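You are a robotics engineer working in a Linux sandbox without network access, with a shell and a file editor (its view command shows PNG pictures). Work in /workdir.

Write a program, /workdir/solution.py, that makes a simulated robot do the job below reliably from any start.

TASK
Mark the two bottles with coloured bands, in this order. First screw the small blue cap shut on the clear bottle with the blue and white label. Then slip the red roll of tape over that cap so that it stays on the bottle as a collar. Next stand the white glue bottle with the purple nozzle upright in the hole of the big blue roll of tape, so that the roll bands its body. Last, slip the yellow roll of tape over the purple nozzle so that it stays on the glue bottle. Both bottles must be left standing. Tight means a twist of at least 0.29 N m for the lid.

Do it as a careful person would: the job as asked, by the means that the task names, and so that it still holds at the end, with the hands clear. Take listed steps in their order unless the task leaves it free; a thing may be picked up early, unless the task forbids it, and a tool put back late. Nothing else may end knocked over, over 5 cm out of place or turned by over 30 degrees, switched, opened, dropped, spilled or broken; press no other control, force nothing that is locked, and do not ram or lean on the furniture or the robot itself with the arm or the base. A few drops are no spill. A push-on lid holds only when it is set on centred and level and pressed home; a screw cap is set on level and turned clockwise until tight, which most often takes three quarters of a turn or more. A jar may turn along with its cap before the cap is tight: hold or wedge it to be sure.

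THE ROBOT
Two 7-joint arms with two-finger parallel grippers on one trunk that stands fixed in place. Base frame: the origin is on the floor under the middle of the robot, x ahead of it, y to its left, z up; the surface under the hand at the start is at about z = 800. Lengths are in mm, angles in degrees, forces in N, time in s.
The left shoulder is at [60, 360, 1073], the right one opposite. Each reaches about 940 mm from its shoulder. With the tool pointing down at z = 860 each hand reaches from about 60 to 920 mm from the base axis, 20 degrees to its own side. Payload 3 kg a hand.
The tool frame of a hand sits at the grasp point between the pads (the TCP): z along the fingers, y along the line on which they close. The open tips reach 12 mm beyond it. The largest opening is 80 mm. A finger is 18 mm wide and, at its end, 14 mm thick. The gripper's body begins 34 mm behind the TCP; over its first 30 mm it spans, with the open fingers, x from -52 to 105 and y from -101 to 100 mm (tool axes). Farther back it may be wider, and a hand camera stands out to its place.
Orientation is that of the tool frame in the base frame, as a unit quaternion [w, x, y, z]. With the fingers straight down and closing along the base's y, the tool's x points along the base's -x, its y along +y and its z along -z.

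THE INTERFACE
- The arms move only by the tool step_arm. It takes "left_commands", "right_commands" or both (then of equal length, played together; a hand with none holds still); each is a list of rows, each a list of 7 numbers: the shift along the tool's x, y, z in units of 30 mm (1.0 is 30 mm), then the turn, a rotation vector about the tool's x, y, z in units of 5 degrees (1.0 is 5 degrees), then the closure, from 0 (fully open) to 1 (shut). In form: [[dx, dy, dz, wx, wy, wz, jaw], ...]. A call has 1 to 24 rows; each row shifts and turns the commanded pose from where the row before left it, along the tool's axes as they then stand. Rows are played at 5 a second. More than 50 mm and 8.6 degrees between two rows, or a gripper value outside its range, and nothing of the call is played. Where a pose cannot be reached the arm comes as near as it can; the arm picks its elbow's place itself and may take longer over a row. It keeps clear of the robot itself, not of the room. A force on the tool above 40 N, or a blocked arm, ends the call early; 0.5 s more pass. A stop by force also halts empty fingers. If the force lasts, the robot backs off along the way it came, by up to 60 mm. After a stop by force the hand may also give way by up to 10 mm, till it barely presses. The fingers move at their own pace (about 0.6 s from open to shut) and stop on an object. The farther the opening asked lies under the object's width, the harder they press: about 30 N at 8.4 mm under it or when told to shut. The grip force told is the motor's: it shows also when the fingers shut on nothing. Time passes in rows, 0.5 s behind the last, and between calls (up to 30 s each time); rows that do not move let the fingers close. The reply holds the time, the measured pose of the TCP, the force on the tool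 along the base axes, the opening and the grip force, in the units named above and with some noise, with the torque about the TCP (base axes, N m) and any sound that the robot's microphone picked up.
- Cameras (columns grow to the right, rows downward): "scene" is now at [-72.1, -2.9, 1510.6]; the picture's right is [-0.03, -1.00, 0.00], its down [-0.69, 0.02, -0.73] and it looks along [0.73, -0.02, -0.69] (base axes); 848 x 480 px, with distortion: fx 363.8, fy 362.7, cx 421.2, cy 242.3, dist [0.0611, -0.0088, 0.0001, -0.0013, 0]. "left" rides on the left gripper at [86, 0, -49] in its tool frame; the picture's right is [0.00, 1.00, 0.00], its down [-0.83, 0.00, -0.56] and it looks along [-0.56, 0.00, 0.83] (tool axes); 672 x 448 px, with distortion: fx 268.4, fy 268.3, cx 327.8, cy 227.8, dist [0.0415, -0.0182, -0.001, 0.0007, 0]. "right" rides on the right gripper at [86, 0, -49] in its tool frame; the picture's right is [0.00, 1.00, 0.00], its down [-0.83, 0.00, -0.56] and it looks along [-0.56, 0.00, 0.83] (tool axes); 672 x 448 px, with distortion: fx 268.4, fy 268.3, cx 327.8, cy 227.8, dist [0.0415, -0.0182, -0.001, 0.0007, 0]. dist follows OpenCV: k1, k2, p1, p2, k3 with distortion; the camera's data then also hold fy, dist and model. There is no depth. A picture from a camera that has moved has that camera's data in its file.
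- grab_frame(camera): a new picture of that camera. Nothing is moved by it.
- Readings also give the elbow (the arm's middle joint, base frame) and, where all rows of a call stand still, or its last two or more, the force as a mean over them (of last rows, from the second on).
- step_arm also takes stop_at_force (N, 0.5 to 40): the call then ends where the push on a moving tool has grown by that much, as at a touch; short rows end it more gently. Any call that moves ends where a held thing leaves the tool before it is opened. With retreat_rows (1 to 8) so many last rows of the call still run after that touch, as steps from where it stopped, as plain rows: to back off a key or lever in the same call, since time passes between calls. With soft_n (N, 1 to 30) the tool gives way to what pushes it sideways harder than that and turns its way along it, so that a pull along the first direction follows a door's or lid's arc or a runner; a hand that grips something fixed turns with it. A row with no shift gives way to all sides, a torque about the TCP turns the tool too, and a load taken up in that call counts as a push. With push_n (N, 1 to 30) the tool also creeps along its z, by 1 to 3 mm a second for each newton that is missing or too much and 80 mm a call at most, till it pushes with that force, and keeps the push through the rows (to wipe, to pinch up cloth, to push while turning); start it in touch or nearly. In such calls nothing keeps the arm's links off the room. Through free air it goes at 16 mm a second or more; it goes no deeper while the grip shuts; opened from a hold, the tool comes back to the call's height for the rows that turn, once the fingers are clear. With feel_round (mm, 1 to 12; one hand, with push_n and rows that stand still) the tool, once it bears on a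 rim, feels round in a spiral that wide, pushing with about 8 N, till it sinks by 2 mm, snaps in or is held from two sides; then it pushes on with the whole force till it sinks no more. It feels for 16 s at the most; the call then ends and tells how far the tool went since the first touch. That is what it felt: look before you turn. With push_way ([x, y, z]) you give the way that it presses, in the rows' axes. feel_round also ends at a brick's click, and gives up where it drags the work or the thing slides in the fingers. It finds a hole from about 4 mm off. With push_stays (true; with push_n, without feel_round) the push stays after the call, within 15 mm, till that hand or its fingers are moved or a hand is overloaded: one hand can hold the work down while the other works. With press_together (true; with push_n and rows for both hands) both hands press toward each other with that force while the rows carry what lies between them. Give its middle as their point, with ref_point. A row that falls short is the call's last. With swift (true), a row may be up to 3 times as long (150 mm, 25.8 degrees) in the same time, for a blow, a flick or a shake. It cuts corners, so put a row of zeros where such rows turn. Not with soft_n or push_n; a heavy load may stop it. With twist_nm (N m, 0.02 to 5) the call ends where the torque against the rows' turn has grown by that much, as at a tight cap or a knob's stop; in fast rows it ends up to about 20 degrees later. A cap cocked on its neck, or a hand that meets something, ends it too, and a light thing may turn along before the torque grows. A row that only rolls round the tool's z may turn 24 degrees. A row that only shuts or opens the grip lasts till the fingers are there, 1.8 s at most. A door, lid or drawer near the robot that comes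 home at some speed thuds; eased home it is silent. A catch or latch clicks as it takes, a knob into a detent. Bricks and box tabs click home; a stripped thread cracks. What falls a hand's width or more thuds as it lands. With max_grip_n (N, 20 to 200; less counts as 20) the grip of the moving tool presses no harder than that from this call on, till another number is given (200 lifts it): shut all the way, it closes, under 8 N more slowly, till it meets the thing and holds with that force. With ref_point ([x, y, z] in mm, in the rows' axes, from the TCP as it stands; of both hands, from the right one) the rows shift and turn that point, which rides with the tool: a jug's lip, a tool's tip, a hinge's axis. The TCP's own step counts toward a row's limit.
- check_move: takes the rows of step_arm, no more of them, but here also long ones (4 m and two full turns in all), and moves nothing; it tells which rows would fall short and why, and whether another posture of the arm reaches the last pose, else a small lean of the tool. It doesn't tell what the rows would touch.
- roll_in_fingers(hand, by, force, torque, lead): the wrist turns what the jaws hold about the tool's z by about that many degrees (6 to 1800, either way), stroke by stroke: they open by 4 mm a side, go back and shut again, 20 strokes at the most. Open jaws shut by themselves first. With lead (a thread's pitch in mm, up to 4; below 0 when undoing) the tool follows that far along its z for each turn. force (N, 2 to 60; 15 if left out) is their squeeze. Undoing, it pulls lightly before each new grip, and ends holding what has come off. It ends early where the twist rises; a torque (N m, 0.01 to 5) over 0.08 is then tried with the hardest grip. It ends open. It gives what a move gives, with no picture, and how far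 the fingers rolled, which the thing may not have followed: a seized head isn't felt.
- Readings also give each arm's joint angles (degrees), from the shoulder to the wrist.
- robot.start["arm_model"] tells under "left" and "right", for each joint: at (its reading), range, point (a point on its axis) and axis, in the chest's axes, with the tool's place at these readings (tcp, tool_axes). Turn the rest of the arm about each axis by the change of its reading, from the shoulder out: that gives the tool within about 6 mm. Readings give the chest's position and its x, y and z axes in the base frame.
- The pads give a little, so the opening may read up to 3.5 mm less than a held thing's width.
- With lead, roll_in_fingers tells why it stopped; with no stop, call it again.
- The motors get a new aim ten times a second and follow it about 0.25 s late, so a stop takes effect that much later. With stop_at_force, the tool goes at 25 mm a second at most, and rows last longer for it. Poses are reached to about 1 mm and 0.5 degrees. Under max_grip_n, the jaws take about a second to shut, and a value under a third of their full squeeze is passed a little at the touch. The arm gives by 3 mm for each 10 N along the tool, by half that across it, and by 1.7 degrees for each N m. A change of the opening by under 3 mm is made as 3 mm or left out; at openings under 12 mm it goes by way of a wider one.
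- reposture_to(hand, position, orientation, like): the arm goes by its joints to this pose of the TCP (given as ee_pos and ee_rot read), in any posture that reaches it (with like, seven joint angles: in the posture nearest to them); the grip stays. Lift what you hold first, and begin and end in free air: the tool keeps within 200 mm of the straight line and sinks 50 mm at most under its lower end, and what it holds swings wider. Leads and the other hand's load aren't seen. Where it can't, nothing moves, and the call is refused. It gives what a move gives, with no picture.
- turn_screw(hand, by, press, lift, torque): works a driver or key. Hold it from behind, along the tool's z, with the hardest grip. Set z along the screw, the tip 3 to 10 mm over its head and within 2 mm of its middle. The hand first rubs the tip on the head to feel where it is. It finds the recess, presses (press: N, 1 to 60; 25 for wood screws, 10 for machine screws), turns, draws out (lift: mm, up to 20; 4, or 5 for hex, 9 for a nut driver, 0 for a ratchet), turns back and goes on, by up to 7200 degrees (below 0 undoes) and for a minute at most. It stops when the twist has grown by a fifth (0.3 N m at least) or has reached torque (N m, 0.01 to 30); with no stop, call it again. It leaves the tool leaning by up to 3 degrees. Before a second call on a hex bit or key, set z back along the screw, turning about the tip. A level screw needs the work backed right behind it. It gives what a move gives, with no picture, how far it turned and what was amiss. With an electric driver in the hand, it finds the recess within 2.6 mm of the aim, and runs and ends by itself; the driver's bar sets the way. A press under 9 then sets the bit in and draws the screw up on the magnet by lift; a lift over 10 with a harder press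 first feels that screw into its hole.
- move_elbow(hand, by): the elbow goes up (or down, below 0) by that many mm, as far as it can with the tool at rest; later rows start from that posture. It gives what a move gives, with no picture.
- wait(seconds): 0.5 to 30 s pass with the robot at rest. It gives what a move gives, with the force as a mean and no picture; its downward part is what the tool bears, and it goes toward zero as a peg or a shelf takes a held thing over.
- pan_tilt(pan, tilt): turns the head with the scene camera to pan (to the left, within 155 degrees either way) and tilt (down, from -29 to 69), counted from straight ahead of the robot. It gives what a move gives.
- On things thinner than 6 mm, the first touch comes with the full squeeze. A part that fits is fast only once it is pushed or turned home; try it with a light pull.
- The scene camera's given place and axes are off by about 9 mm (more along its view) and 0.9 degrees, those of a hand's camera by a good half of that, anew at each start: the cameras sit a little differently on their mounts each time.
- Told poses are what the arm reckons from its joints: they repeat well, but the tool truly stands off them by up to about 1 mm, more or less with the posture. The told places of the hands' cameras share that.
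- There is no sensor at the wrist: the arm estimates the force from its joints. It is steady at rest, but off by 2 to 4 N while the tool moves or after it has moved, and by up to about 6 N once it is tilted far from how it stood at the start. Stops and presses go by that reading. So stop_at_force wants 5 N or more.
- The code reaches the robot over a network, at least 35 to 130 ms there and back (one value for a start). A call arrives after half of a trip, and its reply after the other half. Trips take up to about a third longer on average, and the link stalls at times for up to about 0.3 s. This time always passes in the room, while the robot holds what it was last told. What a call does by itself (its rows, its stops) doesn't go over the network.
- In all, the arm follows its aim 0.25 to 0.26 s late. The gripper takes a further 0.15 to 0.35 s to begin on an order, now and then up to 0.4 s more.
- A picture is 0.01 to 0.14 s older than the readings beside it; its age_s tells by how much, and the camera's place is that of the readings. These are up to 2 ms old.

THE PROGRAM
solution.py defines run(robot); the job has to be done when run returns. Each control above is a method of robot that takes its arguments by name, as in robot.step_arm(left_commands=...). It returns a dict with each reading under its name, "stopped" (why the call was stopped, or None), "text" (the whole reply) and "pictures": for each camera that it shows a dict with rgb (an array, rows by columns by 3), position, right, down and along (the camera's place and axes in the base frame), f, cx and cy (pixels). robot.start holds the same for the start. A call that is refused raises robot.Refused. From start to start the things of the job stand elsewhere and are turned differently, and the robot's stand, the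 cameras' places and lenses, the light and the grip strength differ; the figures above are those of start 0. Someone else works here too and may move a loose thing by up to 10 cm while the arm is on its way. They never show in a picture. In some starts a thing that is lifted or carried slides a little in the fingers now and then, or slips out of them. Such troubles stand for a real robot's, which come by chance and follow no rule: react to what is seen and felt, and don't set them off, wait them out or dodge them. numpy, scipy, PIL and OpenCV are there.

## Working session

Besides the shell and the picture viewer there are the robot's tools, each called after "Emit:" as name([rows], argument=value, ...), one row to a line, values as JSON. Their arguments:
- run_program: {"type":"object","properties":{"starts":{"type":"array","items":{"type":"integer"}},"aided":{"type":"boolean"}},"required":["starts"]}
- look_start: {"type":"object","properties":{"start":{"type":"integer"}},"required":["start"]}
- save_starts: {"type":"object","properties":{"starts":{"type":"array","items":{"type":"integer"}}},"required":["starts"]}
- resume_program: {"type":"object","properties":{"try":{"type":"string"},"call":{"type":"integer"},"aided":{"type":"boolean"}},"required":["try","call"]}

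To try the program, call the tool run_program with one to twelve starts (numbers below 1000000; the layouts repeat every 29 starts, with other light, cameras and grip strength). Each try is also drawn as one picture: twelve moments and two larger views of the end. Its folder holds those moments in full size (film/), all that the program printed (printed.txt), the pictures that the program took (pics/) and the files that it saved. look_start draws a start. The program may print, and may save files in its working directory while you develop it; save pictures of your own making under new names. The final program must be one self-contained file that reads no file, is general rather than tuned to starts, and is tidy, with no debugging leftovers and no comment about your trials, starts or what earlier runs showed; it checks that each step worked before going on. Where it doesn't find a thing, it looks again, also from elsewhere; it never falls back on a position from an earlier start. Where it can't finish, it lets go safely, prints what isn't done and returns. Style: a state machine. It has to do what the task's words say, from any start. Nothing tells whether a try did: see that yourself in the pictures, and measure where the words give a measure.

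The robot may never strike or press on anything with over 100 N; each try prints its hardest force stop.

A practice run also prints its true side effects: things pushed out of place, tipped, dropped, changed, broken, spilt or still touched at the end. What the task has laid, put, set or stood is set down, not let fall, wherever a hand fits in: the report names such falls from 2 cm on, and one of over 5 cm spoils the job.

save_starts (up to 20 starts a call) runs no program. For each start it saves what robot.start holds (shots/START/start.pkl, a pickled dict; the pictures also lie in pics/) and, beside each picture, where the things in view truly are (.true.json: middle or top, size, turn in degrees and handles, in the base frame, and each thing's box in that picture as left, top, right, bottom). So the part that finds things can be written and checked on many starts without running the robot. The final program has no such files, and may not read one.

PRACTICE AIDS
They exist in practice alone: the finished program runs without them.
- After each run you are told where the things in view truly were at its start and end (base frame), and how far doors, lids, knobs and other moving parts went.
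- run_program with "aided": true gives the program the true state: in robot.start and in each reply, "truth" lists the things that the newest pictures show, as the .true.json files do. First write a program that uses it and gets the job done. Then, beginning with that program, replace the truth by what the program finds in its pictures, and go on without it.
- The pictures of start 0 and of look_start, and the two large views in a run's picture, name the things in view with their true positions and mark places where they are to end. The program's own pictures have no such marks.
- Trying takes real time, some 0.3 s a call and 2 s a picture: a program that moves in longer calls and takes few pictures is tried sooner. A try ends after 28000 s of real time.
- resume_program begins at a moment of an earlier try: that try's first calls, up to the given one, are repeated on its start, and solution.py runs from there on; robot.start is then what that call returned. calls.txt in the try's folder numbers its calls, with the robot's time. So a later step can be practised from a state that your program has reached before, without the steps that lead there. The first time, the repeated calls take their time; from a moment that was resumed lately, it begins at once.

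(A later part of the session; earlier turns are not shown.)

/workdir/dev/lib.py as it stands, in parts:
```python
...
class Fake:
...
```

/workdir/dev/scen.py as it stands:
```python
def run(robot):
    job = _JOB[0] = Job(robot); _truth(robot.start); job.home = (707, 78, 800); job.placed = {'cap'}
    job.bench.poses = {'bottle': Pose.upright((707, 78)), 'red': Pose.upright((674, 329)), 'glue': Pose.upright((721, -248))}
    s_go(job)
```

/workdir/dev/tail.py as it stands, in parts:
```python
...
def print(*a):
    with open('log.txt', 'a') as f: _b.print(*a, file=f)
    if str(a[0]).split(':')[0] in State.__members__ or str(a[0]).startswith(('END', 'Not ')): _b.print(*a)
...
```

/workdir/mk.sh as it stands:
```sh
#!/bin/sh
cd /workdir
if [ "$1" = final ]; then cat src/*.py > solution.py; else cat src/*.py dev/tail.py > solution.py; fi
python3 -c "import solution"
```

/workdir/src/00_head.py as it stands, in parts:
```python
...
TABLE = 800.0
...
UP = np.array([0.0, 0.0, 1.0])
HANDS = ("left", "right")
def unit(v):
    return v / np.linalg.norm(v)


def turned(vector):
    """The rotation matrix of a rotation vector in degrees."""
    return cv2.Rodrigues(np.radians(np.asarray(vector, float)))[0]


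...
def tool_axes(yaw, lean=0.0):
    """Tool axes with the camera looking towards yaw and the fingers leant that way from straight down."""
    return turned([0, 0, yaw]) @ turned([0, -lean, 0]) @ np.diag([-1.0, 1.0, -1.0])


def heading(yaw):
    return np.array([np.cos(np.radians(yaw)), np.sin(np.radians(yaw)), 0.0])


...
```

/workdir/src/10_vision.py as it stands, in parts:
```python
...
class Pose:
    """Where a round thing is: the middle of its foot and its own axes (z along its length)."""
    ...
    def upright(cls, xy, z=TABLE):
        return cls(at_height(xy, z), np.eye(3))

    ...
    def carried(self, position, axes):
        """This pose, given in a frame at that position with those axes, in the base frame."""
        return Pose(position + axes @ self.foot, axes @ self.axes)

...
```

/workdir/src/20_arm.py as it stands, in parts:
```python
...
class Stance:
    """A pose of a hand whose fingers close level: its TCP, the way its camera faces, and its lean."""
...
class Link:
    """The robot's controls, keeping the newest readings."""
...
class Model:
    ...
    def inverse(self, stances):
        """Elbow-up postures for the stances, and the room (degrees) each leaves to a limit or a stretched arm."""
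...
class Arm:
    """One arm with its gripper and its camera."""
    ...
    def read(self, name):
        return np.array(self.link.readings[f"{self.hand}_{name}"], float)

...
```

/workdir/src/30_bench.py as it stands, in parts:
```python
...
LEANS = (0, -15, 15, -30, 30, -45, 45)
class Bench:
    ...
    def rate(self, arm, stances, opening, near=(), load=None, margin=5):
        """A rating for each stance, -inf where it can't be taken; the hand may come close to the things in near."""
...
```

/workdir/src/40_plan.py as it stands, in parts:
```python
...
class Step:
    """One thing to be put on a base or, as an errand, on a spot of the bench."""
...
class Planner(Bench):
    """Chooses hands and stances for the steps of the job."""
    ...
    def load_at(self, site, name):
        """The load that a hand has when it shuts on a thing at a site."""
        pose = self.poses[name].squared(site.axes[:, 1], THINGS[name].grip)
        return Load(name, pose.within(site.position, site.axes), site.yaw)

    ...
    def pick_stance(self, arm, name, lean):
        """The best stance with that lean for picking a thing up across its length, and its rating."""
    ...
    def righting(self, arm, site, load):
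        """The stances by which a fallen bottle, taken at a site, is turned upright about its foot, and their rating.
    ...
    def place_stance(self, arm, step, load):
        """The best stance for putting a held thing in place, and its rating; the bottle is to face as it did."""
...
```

```bash
cd /workdir && cat dev/t15.py dev/t16.py dev/lib.py dev/t14.py
```

```text
exec(open('dev/t14.py').read().split("if __name__")[0])
def one(a):
    run,after,n,ops,name,near=a
    V=views_of(run,after,n,ops); t=time.time(); out=sorted(locate(V,name,near),key=lambda g:-support(g)); s=f'{run} {name} {time.time()-t:.0f}s'
    seen=[]
    for g in out:
        if g and all(np.linalg.norm(g[-1].pose.foot-f)>20 for f in seen):
            p=g[-1].pose; seen.append(p.foot); s+=f"\n    {support(g):.2f} {np.round(sorted(100*x.worth for x in g)[::-1][:5])} {p.points(UP*SHAPES[name].middle)} {p.axes[:,2]*100}"
            if len(seen)>1: break
    return s
if __name__=='__main__':
    import multiprocessing as mp; cv2.setNumThreads(1)
    A=[('028_start39',193,14,(0,80),'capped',(707,78)),('028_start39',193,14,(0,80),'glue',(721,-248)),('028_start39',193,14,(0,80),'red',(721,248)),('024_start32',164,14,(80,80),'capped',(701,65))]
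    # finished benches: the rolls are on the bottles; look for them far away
    for r in ('024_start39','024_start41','024_start44'):
        a=[int(m) for m in re.findall(r'#(\d+) t=\d+ SURVEY',open(f'runs/{r}/log.txt').read())][-1]
        A+=[(r,a,14,(80,80),n,c) for n,c in (('red',(900,520)),('red',(900,-400)),('yellow',(950,480)),('capped',(900,520)),('capped',(900,-300)),('glue',(900,-640)))]
    with mp.Pool(2) as P:
        for o in P.map(one,A): print(o)
import os; os.environ['OMP_NUM_THREADS']='1'; os.environ['OPENBLAS_NUM_THREADS']='1'
exec(open('dev/lib.py').read())
link=Link(Fake(0)); arms=[Arm(link,h) for h in HANDS]
for foot in ((700,-247),(800,-100),(680,0),(760,120)):
  out=''
  for way in range(-175,180,30):
    b=Planner(arms); b.poses={'glue':Pose(np.array([*foot,821.]),turned(90*heading(way+90)))}
    p=b.transfer(Step('glue',spot=(*foot,800)))
    out+=f' {way}:'+(f"{p[0].hand[0]}{p[1].yaw:.0f}/{p[1].lean}>{b.righting(*p,b.load_at(p[1],'glue'))[0][-1].yaw:.0f}" if p else 'X')
  print(foot,out)
import sys,glob,json,time,pickle; sys.path.insert(0,'dev')
exec(''.join(open(f).read() for f in sorted(glob.glob('src/*.py'))))
from cam import load
np.set_printoptions(precision=1,suppress=True,linewidth=190)
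def tname(t):
    n=t['name']
    if n=='insulating tape': return 'red' if t['centre'][1]>0 else 'yellow'
    return {'alcohol bottle':'bottle','glue bottle':'glue','masking tape':'big','lid':'cap'}.get(n)
def layout(st):
    T={}
    for c in ('scene','left','right'):
        for t in json.load(open(f'shots/{st}/pics/000_{c}.true.json'))['things']:
            if tname(t): T[tname(t)]=np.array(t['centre'][:2])
    T.setdefault('cap',np.array([770,150.]))
    return T
class Fake:
    def __init__(s,st): s.start=pickle.load(open(f'shots/{st}/start.pkl','rb'))
def draw(v,ss,sc=1):
    im=cv2.resize(v.picture['rgb'][:,:,::-1],None,fx=sc,fy=sc,interpolation=cv2.INTER_CUBIC)
    for s in ss:
        own,n,_=v.outline(SHAPES[s.name],s.pose)
        for p in v.project(s.pose.points(own)): cv2.circle(im,tuple(np.round((p+.5)*sc-.5).astype(int)),0,(0,0,255),-1)
        for p in s.found: cv2.circle(im,tuple(np.round((p+.5)*sc-.5).astype(int)),0,(0,255,0),-1)
        if len(s.found): cv2.putText(im,f'{s.name} {s.quality:.2f}',tuple((s.found.min(0)*sc).astype(int)),0,.4,(0,255,255))
    return im
import os; os.environ['OMP_NUM_THREADS']='1'; os.environ['OPENBLAS_NUM_THREADS']='1'
exec(open('dev/lib.py').read()); exec(open('dev/loc.py').read())
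import re
from cam import picfile
tc=np.array([[0,1,0],[-0.83,0,-0.56],[-0.56,0,0.83]]); tc/=np.linalg.norm(tc,axis=1)[:,None]
def mk(f,mount,op=80):
    p=load(f); v=View(p,mount); cam=np.array([p['right'],p['down'],p['along']]); axes=cam.T@tc; pos=p['position']-axes@CAMERA
    for side in (-1,1):
        c=finger_points(op,side)@axes.T+pos; v=v.without(c[:8]).without(c[4:])
    return v
def views_of(run,after,n,ops=(80,80)):
    L=open(f'runs/{run}/log.txt').read()
    m=re.search(r"\[array\(\[(.*?)\]\), array\(\[(.*?)\]\)\]",L); mounts={h:np.array([float(x) for x in m.group(i+1).split(',')]) for i,h in enumerate(HANDS)}
    calls=[int(l.split()[0]) for l in open(f'runs/{run}/calls.txt') if 'grab_frame' in l]
    fs=[picfile(run,c) for c in [c for c in calls if c>after][:n]]
    return [mk(f,mounts['left' if 'left' in f else 'right'],ops['right' in f]) for f in fs]
if __name__=='__main__':
  for run,after,n,ops,things in (('028_start39',117+76,14,(0,80),(('capped',(707,78),(793,221,828),(43,54,0)),('red',(700,300),(680,334,831),(.26,.97,0)),('glue',(721,-248),None,None),('yellow',(640,-100),(628,-151,809),(0,0,1)))),
      ('024_start32',164,14,(80,80),(('capped',(701,65),(701,66,937),(24,20,62)),)),('019_start34',218,12,(80,80),(('glue',(754,-61),None,None),))):
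    V=views_of(run,after,n,ops)
    for name,near,c,ax in things:
        t=time.time(); out,tr=locate(V,name,near); print(run,name,f'{time.time()-t:.1f}s',c,ax and unit(np.array(ax))*100, np.array(blobs(V,SHAPES[name],near,5)).round().astype(int).tolist())
        for g in sorted(out,key=lambda g:-support(g))[:5]:
            if g: p=g[-1].pose; print('   ',len(g),f'{support(g):.2f}',p.points(UP*{'capped':143.5,'glue':87}.get(name,9.5)),p.axes[:,2]*100,f'{p.tilt:.0f}')
```

```bash
cd /workdir && cat > dev/t17.py <<'E'
import os; os.environ['OMP_NUM_THREADS']='1'; os.environ['OPENBLAS_NUM_THREADS']='1'
exec(open('dev/lib.py').read())
link=Link(Fake(0)); arms=[Arm(link,h) for h in HANDS]
for z,ax in ((833.2,[62.2,78.2,-4]),(828,[62.2,78.2,0]),(827,[62.2,78.2,0])):
    b=Planner(arms); a=unit(np.array(ax)); y=unit(np.cross(UP,a))
    b.poses={'bottle':Pose(np.array([705.8,107.7,z]),np.c_[np.cross(y,a),y,a]),'big':Pose.upright((654,-62)),'red':Pose(np.array([677,326,831.]),turned(90*heading(75+90)))}
    st=Step('bottle',spot=(705.8,107.7,800))
    for arm in arms:
        for lean in LEANS:
            site,r=b.pick_stance(arm,'bottle',lean)
            if r>-np.inf:
                load=b.load_at(site,'bottle'); print(z,arm.hand,lean,site.yaw,round(r),round(load.lean,1),b.place_stance(arm,st,load)[1],b.righting(arm,site,load)[1])
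E
python3 dev/t17.py
```

```text
833.2 left 0 45.0 74 92.3 -133.2599050442269 -inf
828 left 0 45.0 74 90.0 -133.2599050442269 -inf
827 left 0 45.0 74 90.0 -133.2599050442269 -inf
```

```bash
cd /workdir && cat >> dev/t17.py <<'E'
arm=arms[0]; site,r=b.pick_stance(arm,'bottle',0); load=b.load_at(site,'bottle')
pose, shares = load.pose.carried(site.position, site.axes), np.arange(2, 13) / 12
risen = 1 - np.sin(np.radians(pose.tilt) * (1 - shares)) / np.sin(np.radians(pose.tilt))
for k in (0.75,0):
  feet = pose.foot - np.outer(risen, k * min(pose.foot[2] - TABLE, 35) * UP)
  for ey in (-90,-75,-60,-45,-30,0,45):
    yaws, leans = np.interp(shares, (0.3, 1), (site.yaw, ey)), site.lean + shares * (load.lean - site.lean)
    way=[Stance(foot - tool_axes(yaw, lean) @ load.pose.foot, yaw, lean) for foot, yaw, lean in zip(feet, yaws, leans)]
    print(k,ey,b.rate(arm,way,28,['bottle']).round(),arm.model.inverse(way)[1].round())
E
python3 dev/t17.py
```

```text
833.2 left 0 45.0 74 92.3 -133.2599050442269 -inf
828 left 0 45.0 74 90.0 -133.2599050442269 -inf
827 left 0 45.0 74 90.0 -133.2599050442269 -inf
0.75 -90 [ 77.  77.  77.  77.  77.  73. -inf -inf  77.  77.  77.] [39. 36. 34. 40. 29. 10. -3. -3. 18. 51. 46.]
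0.75 -75 [ 77.  77.  77.  77.  77.  75. -inf -inf -inf  77.  77.] [ 39.  36.  33.  37.  33.  12.  -3. -11.  -2.  41.  49.]
0.75 -60 [ 77.  77.  77.  77.  77.  77. -inf -inf -inf -inf  77.] [ 39.  36.  33.  34.  34.  16.  -1. -15. -17.  -6.  36.]
0.75 -45 [ 77.  77.  77.  77.  77.  77.  67. -inf -inf -inf -inf] [ 39.  36.  32.  32.  29.  22.   3. -13. -27. -25. -14.]
0.75 -30 [ 77.  77.  77.  77.  77.  77.  72. -inf -inf -inf -inf] [ 39.  36.  31.  29.  24.  15.   9.  -6. -23. -38. -40.]
0.75 0 [ 77.  77.  77.  77.  77.  70. -inf -inf -inf -inf -inf] [ 39.  36.  30.  25.  17.   6. -11. -36. -21.  -7. -10.]
0.75 45 [ 77.  77.  77.  77.  72. -inf -inf -inf -inf -inf -inf] [ 39.  36.  28.  18.   9.  -1.  -9. -15. -21. -25. -29.]
0 -90 [ 77.  77.  77.  77.  77.  74. -inf -inf  77.  77.  77.] [39. 36. 34. 40. 30. 11. -2. -2. 36. 54. 49.]
0 -75 [ 77.  77.  77.  77.  77.  76. -inf -inf -inf  77.  77.] [ 39.  36.  33.  37.  33.  13.  -3. -10.  -2.  44.  53.]
0 -60 [ 77.  77.  77.  77.  77.  77. -inf -inf -inf -inf  77.] [ 39.  36.  33.  35.  34.  17.  -0. -14. -16.  -5.  40.]
0 -45 [ 77.  77.  77.  77.  77.  77.  68. -inf -inf -inf -inf] [ 39.  36.  32.  32.  29.  23.   4. -12. -25. -24. -13.]
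0 -30 [ 77.  77.  77.  77.  77.  77.  73. -inf -inf -inf -inf] [ 39.  36.  31.  30.  25.  15.  10.  -5. -22. -37. -39.]
0 0 [ 77.  77.  77.  77.  77.  70. -inf -inf -inf -inf -inf] [ 39.  36.  30.  25.  17.   7.  -9. -32. -53.  -6. -10.]
0 45 [ 77.  77.  77.  77.  72.  65. -inf -inf -inf -inf -inf] [ 39.  36.  28.  18.   9.   0.  -8. -14. -20. -24. -27.]
```

```bash
cd /workdir && for w in "(0.3, 1)" "(0.15, 0.7)" "(0.15, 0.85)" "(0.3, 0.75)"; do echo $w; sed "s/exec(''.join(open(f).read() for f in sorted(glob.glob('src\/\*.py'))))/exec(''.join(open(f).read() for f in sorted(glob.glob('src\/*.py'))).replace('shares, (0.3, 1)','shares, $w'))/" dev/lib.py > /tmp/lib2.py; sed "s#dev/lib.py#/tmp/lib2.py#" dev/t16.py > /tmp/t16.py; sed "s#dev/lib.py#/tmp/lib2.py#" dev/t17.py | head -12 > /tmp/t17.py; python3 /tmp/t16.py; python3 /tmp/t17.py | tail -1; done
```

```text
(0.3, 1)
(700, -247)  -175:r-0/0>90 -145:r30/0>90 -115:r60/0>90 -85:r90/0>90 -55:r120/15>120 -25:r150/0>150 5:X 35:X 65:r60/0>60 95:r90/0>90 125:r120/0>120 155:r-30/0>-60
(800, -100)  -175:r180/-15>45 -145:r30/30>180 -115:r60/30>150 -85:r90/0>165 -55:X -25:X 5:X 35:X 65:X 95:X 125:r120/0>90 155:r150/-15>60
(680, 0)  -175:r-0/0>-75 -145:l-150/0>-120 -115:l-120/0>-120 -85:r90/0>120 -55:r120/0>120 -25:X 5:X 35:X 65:l-120/0>-120 95:l-90/0>-120 125:r120/0>120 155:r150/0>120
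(760, 120)  -175:l-180/-15>-75 -145:l30/0>90 -115:l-120/0>-90 -85:X -55:X -25:X 5:X 35:X 65:l-120/0>-120 95:l-90/0>-120 125:l-60/0>-120 155:l-30/0>-165
827 left 0 45.0 74 90.0 -133.2599050442269 -inf
(0.15, 0.7)
(700, -247)  -175:r-0/0>-60 -145:r30/0>90 -115:r60/0>90 -85:r90/0>90 -55:r120/15>120 -25:r150/0>150 5:X 35:X 65:r60/0>60 95:r90/0>90 125:r120/0>120 155:r-30/0>-60
(800, -100)  -175:r-0/0>-105 -145:r30/0>150 -115:r60/0>135 -85:r90/0>135 -55:X -25:X 5:X 35:X 65:X 95:X 125:r120/0>90 155:r-30/0>-90
(680, 0)  -175:r-0/0>-60 -145:l-150/0>-120 -115:l-120/0>-120 -85:r90/0>120 -55:r120/0>120 -25:X 5:X 35:X 65:l-120/0>-120 95:l-90/0>-120 125:r120/0>120 155:r150/0>120
(760, 120)  -175:l0/0>75 -145:l30/0>75 -115:l-120/0>-90 -85:X -55:X -25:X 5:X 35:X 65:l-120/0>-120 95:l-90/0>-120 125:l-60/0>-120 155:l-30/0>-120
827 left 0 45.0 74 90.0 -133.2599050442269 64.27493904162024
(0.15, 0.85)
(700, -247)  -175:r-0/0>-60 -145:r30/0>90 -115:r60/0>90 -85:r90/0>90 -55:r120/15>120 -25:r150/0>150 5:X 35:X 65:r60/0>60 95:r90/0>90 125:r120/0>120 155:r-30/0>-60
(800, -100)  -175:r180/-15>60 -145:r30/15>165 -115:r60/0>150 -85:r90/0>135 -55:X -25:X 5:X 35:X 65:X 95:X 125:r120/0>90 155:r-30/0>-105
(680, 0)  -175:r-0/0>-60 -145:l-150/0>-120 -115:l-120/0>-120 -85:r90/0>120 -55:r120/0>120 -25:X 5:X 35:X 65:l-120/0>-120 95:l-90/0>-120 125:r120/0>120 155:r150/0>120
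(760, 120)  -175:l0/0>90 -145:l30/0>75 -115:l-120/0>-90 -85:X -55:X -25:X 5:X 35:X 65:l-120/0>-120 95:l-90/0>-120 125:l-60/0>-120 155:l-30/0>-120
827 left 0 45.0 74 90.0 -133.2599050442269 60.49636119139585
(0.3, 0.75)
(700, -247)  -175:r-0/0>-60 -145:r30/0>90 -115:r60/0>90 -85:r90/0>90 -55:r120/15>120 -25:r150/0>150 5:X 35:X 65:r60/0>60 95:r90/0>90 125:r120/0>120 155:r-30/0>-60
(800, -100)  -175:r180/-15>60 -145:r30/15>150 -115:r60/15>135 -85:r90/0>150 -55:X -25:X 5:X 35:X 65:X 95:X 125:r120/0>90 155:r150/-15>90
(680, 0)  -175:r-0/0>-60 -145:l-150/0>-120 -115:l-120/0>-120 -85:r90/0>120 -55:r120/0>120 -25:X 5:X 35:X 65:l-120/0>-120 95:l-90/0>-120 125:r120/0>120 155:r150/0>120
(760, 120)  -175:l0/0>90 -145:l30/0>75 -115:l-120/0>-90 -85:X -55:X -25:X 5:X 35:X 65:l-120/0>-120 95:l-90/0>-120 125:l-60/0>-120 155:l-30/0>-120
827 left 0 45.0 74 90.0 -133.2599050442269 61.09435952626096
```

```bash
cd /workdir && sed -i 's/np.interp(shares, (0.3, 1), /np.interp(shares, (0.15, 0.8), /' src/40_plan.py && cat src/*.py dev/tail.py dev/scen_lib.py dev/scen.py > solution.py && python3 -c "import solution"
```

```text
(no output)
```

Emit:
resume_program(try="030_start39", call=193, aided=true)

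```text
start 39: the program ran to its end; ended at 787 s after 237 calls; force stops 0; side effects: insulating tape tipped; picture: runs/037_start39/film.png
truly, at the start (base frame, mm): alcohol bottle middle [707.0, 78.0, 874.0], turned 118.0 degrees; insulating tape middle [675.0, 289.0, 809.0], turned 30.0 degrees; glue bottle middle [721.0, -248.0, 887.0], turned 91.0 degrees; masking tape middle [654.0, -62.0, 812.0], turned 68.0 degrees; insulating tape middle [610.0, -483.0, 809.0], turned -115.0 degrees; lid middle [670.0, 200.0, 808.0], turned -90.0 degrees
truly, at the end (base frame, mm): alcohol bottle middle [699.0, 90.0, 874.0], turned -48.0 degrees; insulating tape middle [699.0, 90.0, 930.0], turned -139.0 degrees; glue bottle middle [655.0, -61.0, 887.0], turned -147.0 degrees; masking tape middle [654.0, -62.0, 812.0], turned 68.0 degrees; insulating tape middle [655.0, -62.0, 930.0], turned -75.0 degrees; lid middle [699.0, 90.0, 943.0], turned 89.0 degrees; blue battery plug middle [885.0, -28.0, 804.0], turned 0.0 degrees; red lead of the blue battery middle [896.0, 25.0, 804.0]; black lead of the blue battery middle [906.0, 25.0, 803.0]; right tricopter motor middle [960.0, -229.0, 822.0], turned to -0.0 degrees (shut 0.0, open 360.0); flight battery middle [885.0, 100.0, 814.0], turned -90.0 degrees; thin bamboo skewer middle [999.0, -104.0, 809.0], turned 131.0 degrees; tricopter frame middle [1049.0, -354.0, 835.0], turned -180.0 degrees; white cable tie middle [1040.0, -177.0, 802.0], turned 130.0 degrees; front left propeller middle [1059.0, 7.0, 835.0], turned -90.0 degrees; front left motor middle [1059.0, 7.0, 827.0], turned to -0.0 degrees (shut 0.0, open 360.0)
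truly, parts that move: pitch stick turns from -26 (shut) to 26 (open) degrees: 0 at the start, 0 to 0 on the way, 0 at the end; beeper switch slides from 0 (shut) to 10 (open) mm: 0 at the start, 0 to 0 on the way, 0 at the end; throttle stick turns from -26 (shut) to 26 (open) degrees: -26 at the start, -26 to -26 on the way, -26 at the end; flight camera turns from 0 (shut) to 50 (open) degrees: 17 at the start, 17 to 17 on the way, 17 at the end; arming switch slides from 0 (shut) to 10 (open) mm: 0 at the start, 0 to 0 on the way, 0 at the end; radio power switch slides from 0 (shut) to 10 (open) mm: 0 at the start, 0 to 0 on the way, 0 at the end; tail tricopter motor turns from 0 (shut) to 360 (open) degrees: -0 at the start, -0 to -0 on the way, -0 at the end; right tricopter motor turns from 0 (shut) to 360 (open) degrees: -0 at the start, -0 to -0 on the way, -0 at the end
VERIFY: the clear bottle is not in its place
END 1 787.0 237 {'glue', 'yellow', 'cap', 'red'} True
```

```bash
cd /workdir && grep -v -E "find |found|held " runs/037_start39/log.txt | head -70 | cut -c1-170
```

```text
#0 t=370 SURVEY
    LOCATE capped (2.69, array([705.2, 108. , 832.6]), array([62.6, 77.9, -3.6]))
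    LOCATE red (4.29, array([677.2, 326.1, 830.8]), array([25.4, 96.7,  0.3]))
    LOCATE glue (2.22, array([ 703.4, -240.8,  821.2]), array([-87. , -49.3,  -0.5]))
    placed {'cap'} missing None
    plan bottle [705.1 107.9 800. ] ('left', '([799.7 225.6 827.4] yaw 45 lean 0)')
    {'bottle': '[-47.9 -59.1]', 'red': '[-2.8 -8.9]', 'yellow': '[-0.   0.1]', 'big': '[-0.3 -0.6]', 'glue': '[76.4 43.2]'} [array([ 0.2, -0.2,  0.6, -0.5, -0. ,  0.6]), 
#30 t=417 FETCH
    plan bottle [705.1 107.9 800. ] ('left', '([799.7 225.6 827.4] yaw 45 lean 0)')
    #43 held: none
    #45 held: none
      #46 HELD bottle true-believed [-2.2 -7.1 -5.3] tilt 39 w 27.0
      #46 TRUE cap [796. 221. 828.] -> [776.  70. 926.] tilt 39
      #47 HELD bottle true-believed [-7.4 -6.4 -2.3] tilt 7 w 27.0
      #47 TRUE cap [776.  70. 926.] -> [693. 120. 950.] tilt 7
#47 t=477 PLACE
      #48 HELD bottle true-believed [-3.4 -9.4 -2.1] tilt 8 w 27.0
      #48 TRUE cap [693. 120. 950.] -> [705. 108. 966.] tilt 8
      #49 TRUE cap [705. 108. 966.] -> [706. 108. 945.] tilt 7
      #49 stop at [705.8, 108.0, 952.3] 
      #50 stop at [705.6, 107.9, 952.2] 
    #50 LOWER bottle pushes 2 ends 1.5 force [1.3 4.  1. ]
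      #51 TRUE bottle [703.  99. 876.] -> [700.  91. 874.] tilt 0
      #51 TRUE cap [705. 108. 945.] -> [700.  91. 944.] tilt 0
#52 t=486 VERIFY
VERIFY: the clear bottle is not in its place
#58 t=495 RECOVER
#61 t=502 SURVEY
    LOCATE red (4.41, array([677.3, 326.1, 830.8]), array([25.5, 96.7,  0.7]))
    LOCATE glue (2.23, array([ 703.5, -240.6,  820.9]), array([-87. , -49.3,  -0.3]))
    placed {'cap'} missing None
    plan glue [ 703.5 -240.6  800. ] ('right', '([ 575.5 -313.   820.5] yaw 30 lean 0)')
    {'bottle': '[0.1 0.4]', 'red': '[-2.7 -8.9]', 'yellow': '[0.  0.1]', 'big': '[-0.2 -0.5]', 'glue': '[76.5 43.4]'} [array([ 0.2, -0.2,  0.6, -0.5, -0. ,  0.6]), array(
#91 t=542 FETCH
    plan glue [ 703.5 -240.6  800. ] ('right', '([ 575.5 -313.   820.5] yaw 30 lean 0)')
      #104 HELD glue true-believed [ 0.2 -4.3 -3. ] tilt 23 w 28.5
      #105 HELD glue true-believed [ 1.  -5.6  0. ] tilt 2 w 28.5
#105 t=587 PLACE
      #107 stop at [702.8, -241.2, 947.8] 
      #108 stop at [702.7, -241.3, 947.8] 
    #108 LOWER glue pushes 2 ends 0.8 force [0.3 1.4 0.7]
#110 t=598 VERIFY
#112 t=600 FETCH
    plan red None ('left', '([681.4 341.6 830.8] yaw -105 lean 0)')
#127 t=621 PLACE
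      #128 HELD red true-believed [-0.8  1.5 -0.8] tilt 115 w 60.2
      #129 HELD red true-believed [-1.1 -1.8  1.1] tilt 174 w 60.2
      #130 HELD red true-believed [-0.  -1.7  2.1] tilt 179 w 60.2
      #136 stop at [699.3, 86.9, 966.4] 
      #137 stop at [699.1, 86.9, 965.9] 
    #137 LOWER red pushes 2 ends 28.2 force [ 0.6  7.2 -1.4]
      #138 HELD red true-believed [-0.7 -1.8  1.7] tilt 177 w 60.2
      #139 stop at [698.5, 91.4, 935.6] 
      #140 stop at [699.2, 91.4, 935.5] 
    #140 LOWER red pushes 2 ends -2.2 force [1.9 6.2 1.2]
#142 t=656 VERIFY
#144 t=658 FETCH
    plan glue None ('right', '([ 703.5 -240.6  947. ] yaw 45 lean 0)')
#149 t=668 FETCH
    plan glue None ('right', '([ 705.1 -249.9  947. ] yaw 45 lean 0)')
#163 t=683 PLACE
      #164 HELD glue true-believed [0.6 1.2 0.5] tilt 0 w 29.0
      #169 stop at [654.0, -62.6, 947.8] 
      #170 stop at [654.5, -62.3, 947.7] 
    #170 LOWER glue pushes 2 ends 0.2 force [ 0.  -1.9 -2.3]
#172 t=699 VERIFY
#176 t=702 FETCH
    plan yellow None ('right', '([ 631.  -145.9  816. ] yaw 75 lean 30)')
#189 t=718 PLACE
      #190 HELD yellow true-believed [ 1.2  0.  -0.4] tilt 0 w 59.5
```

```bash
cd /workdir && ./mk.sh && rm -rf /tmp/src_038 && cp -r src /tmp/src_038
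```

```text
(no output)
```

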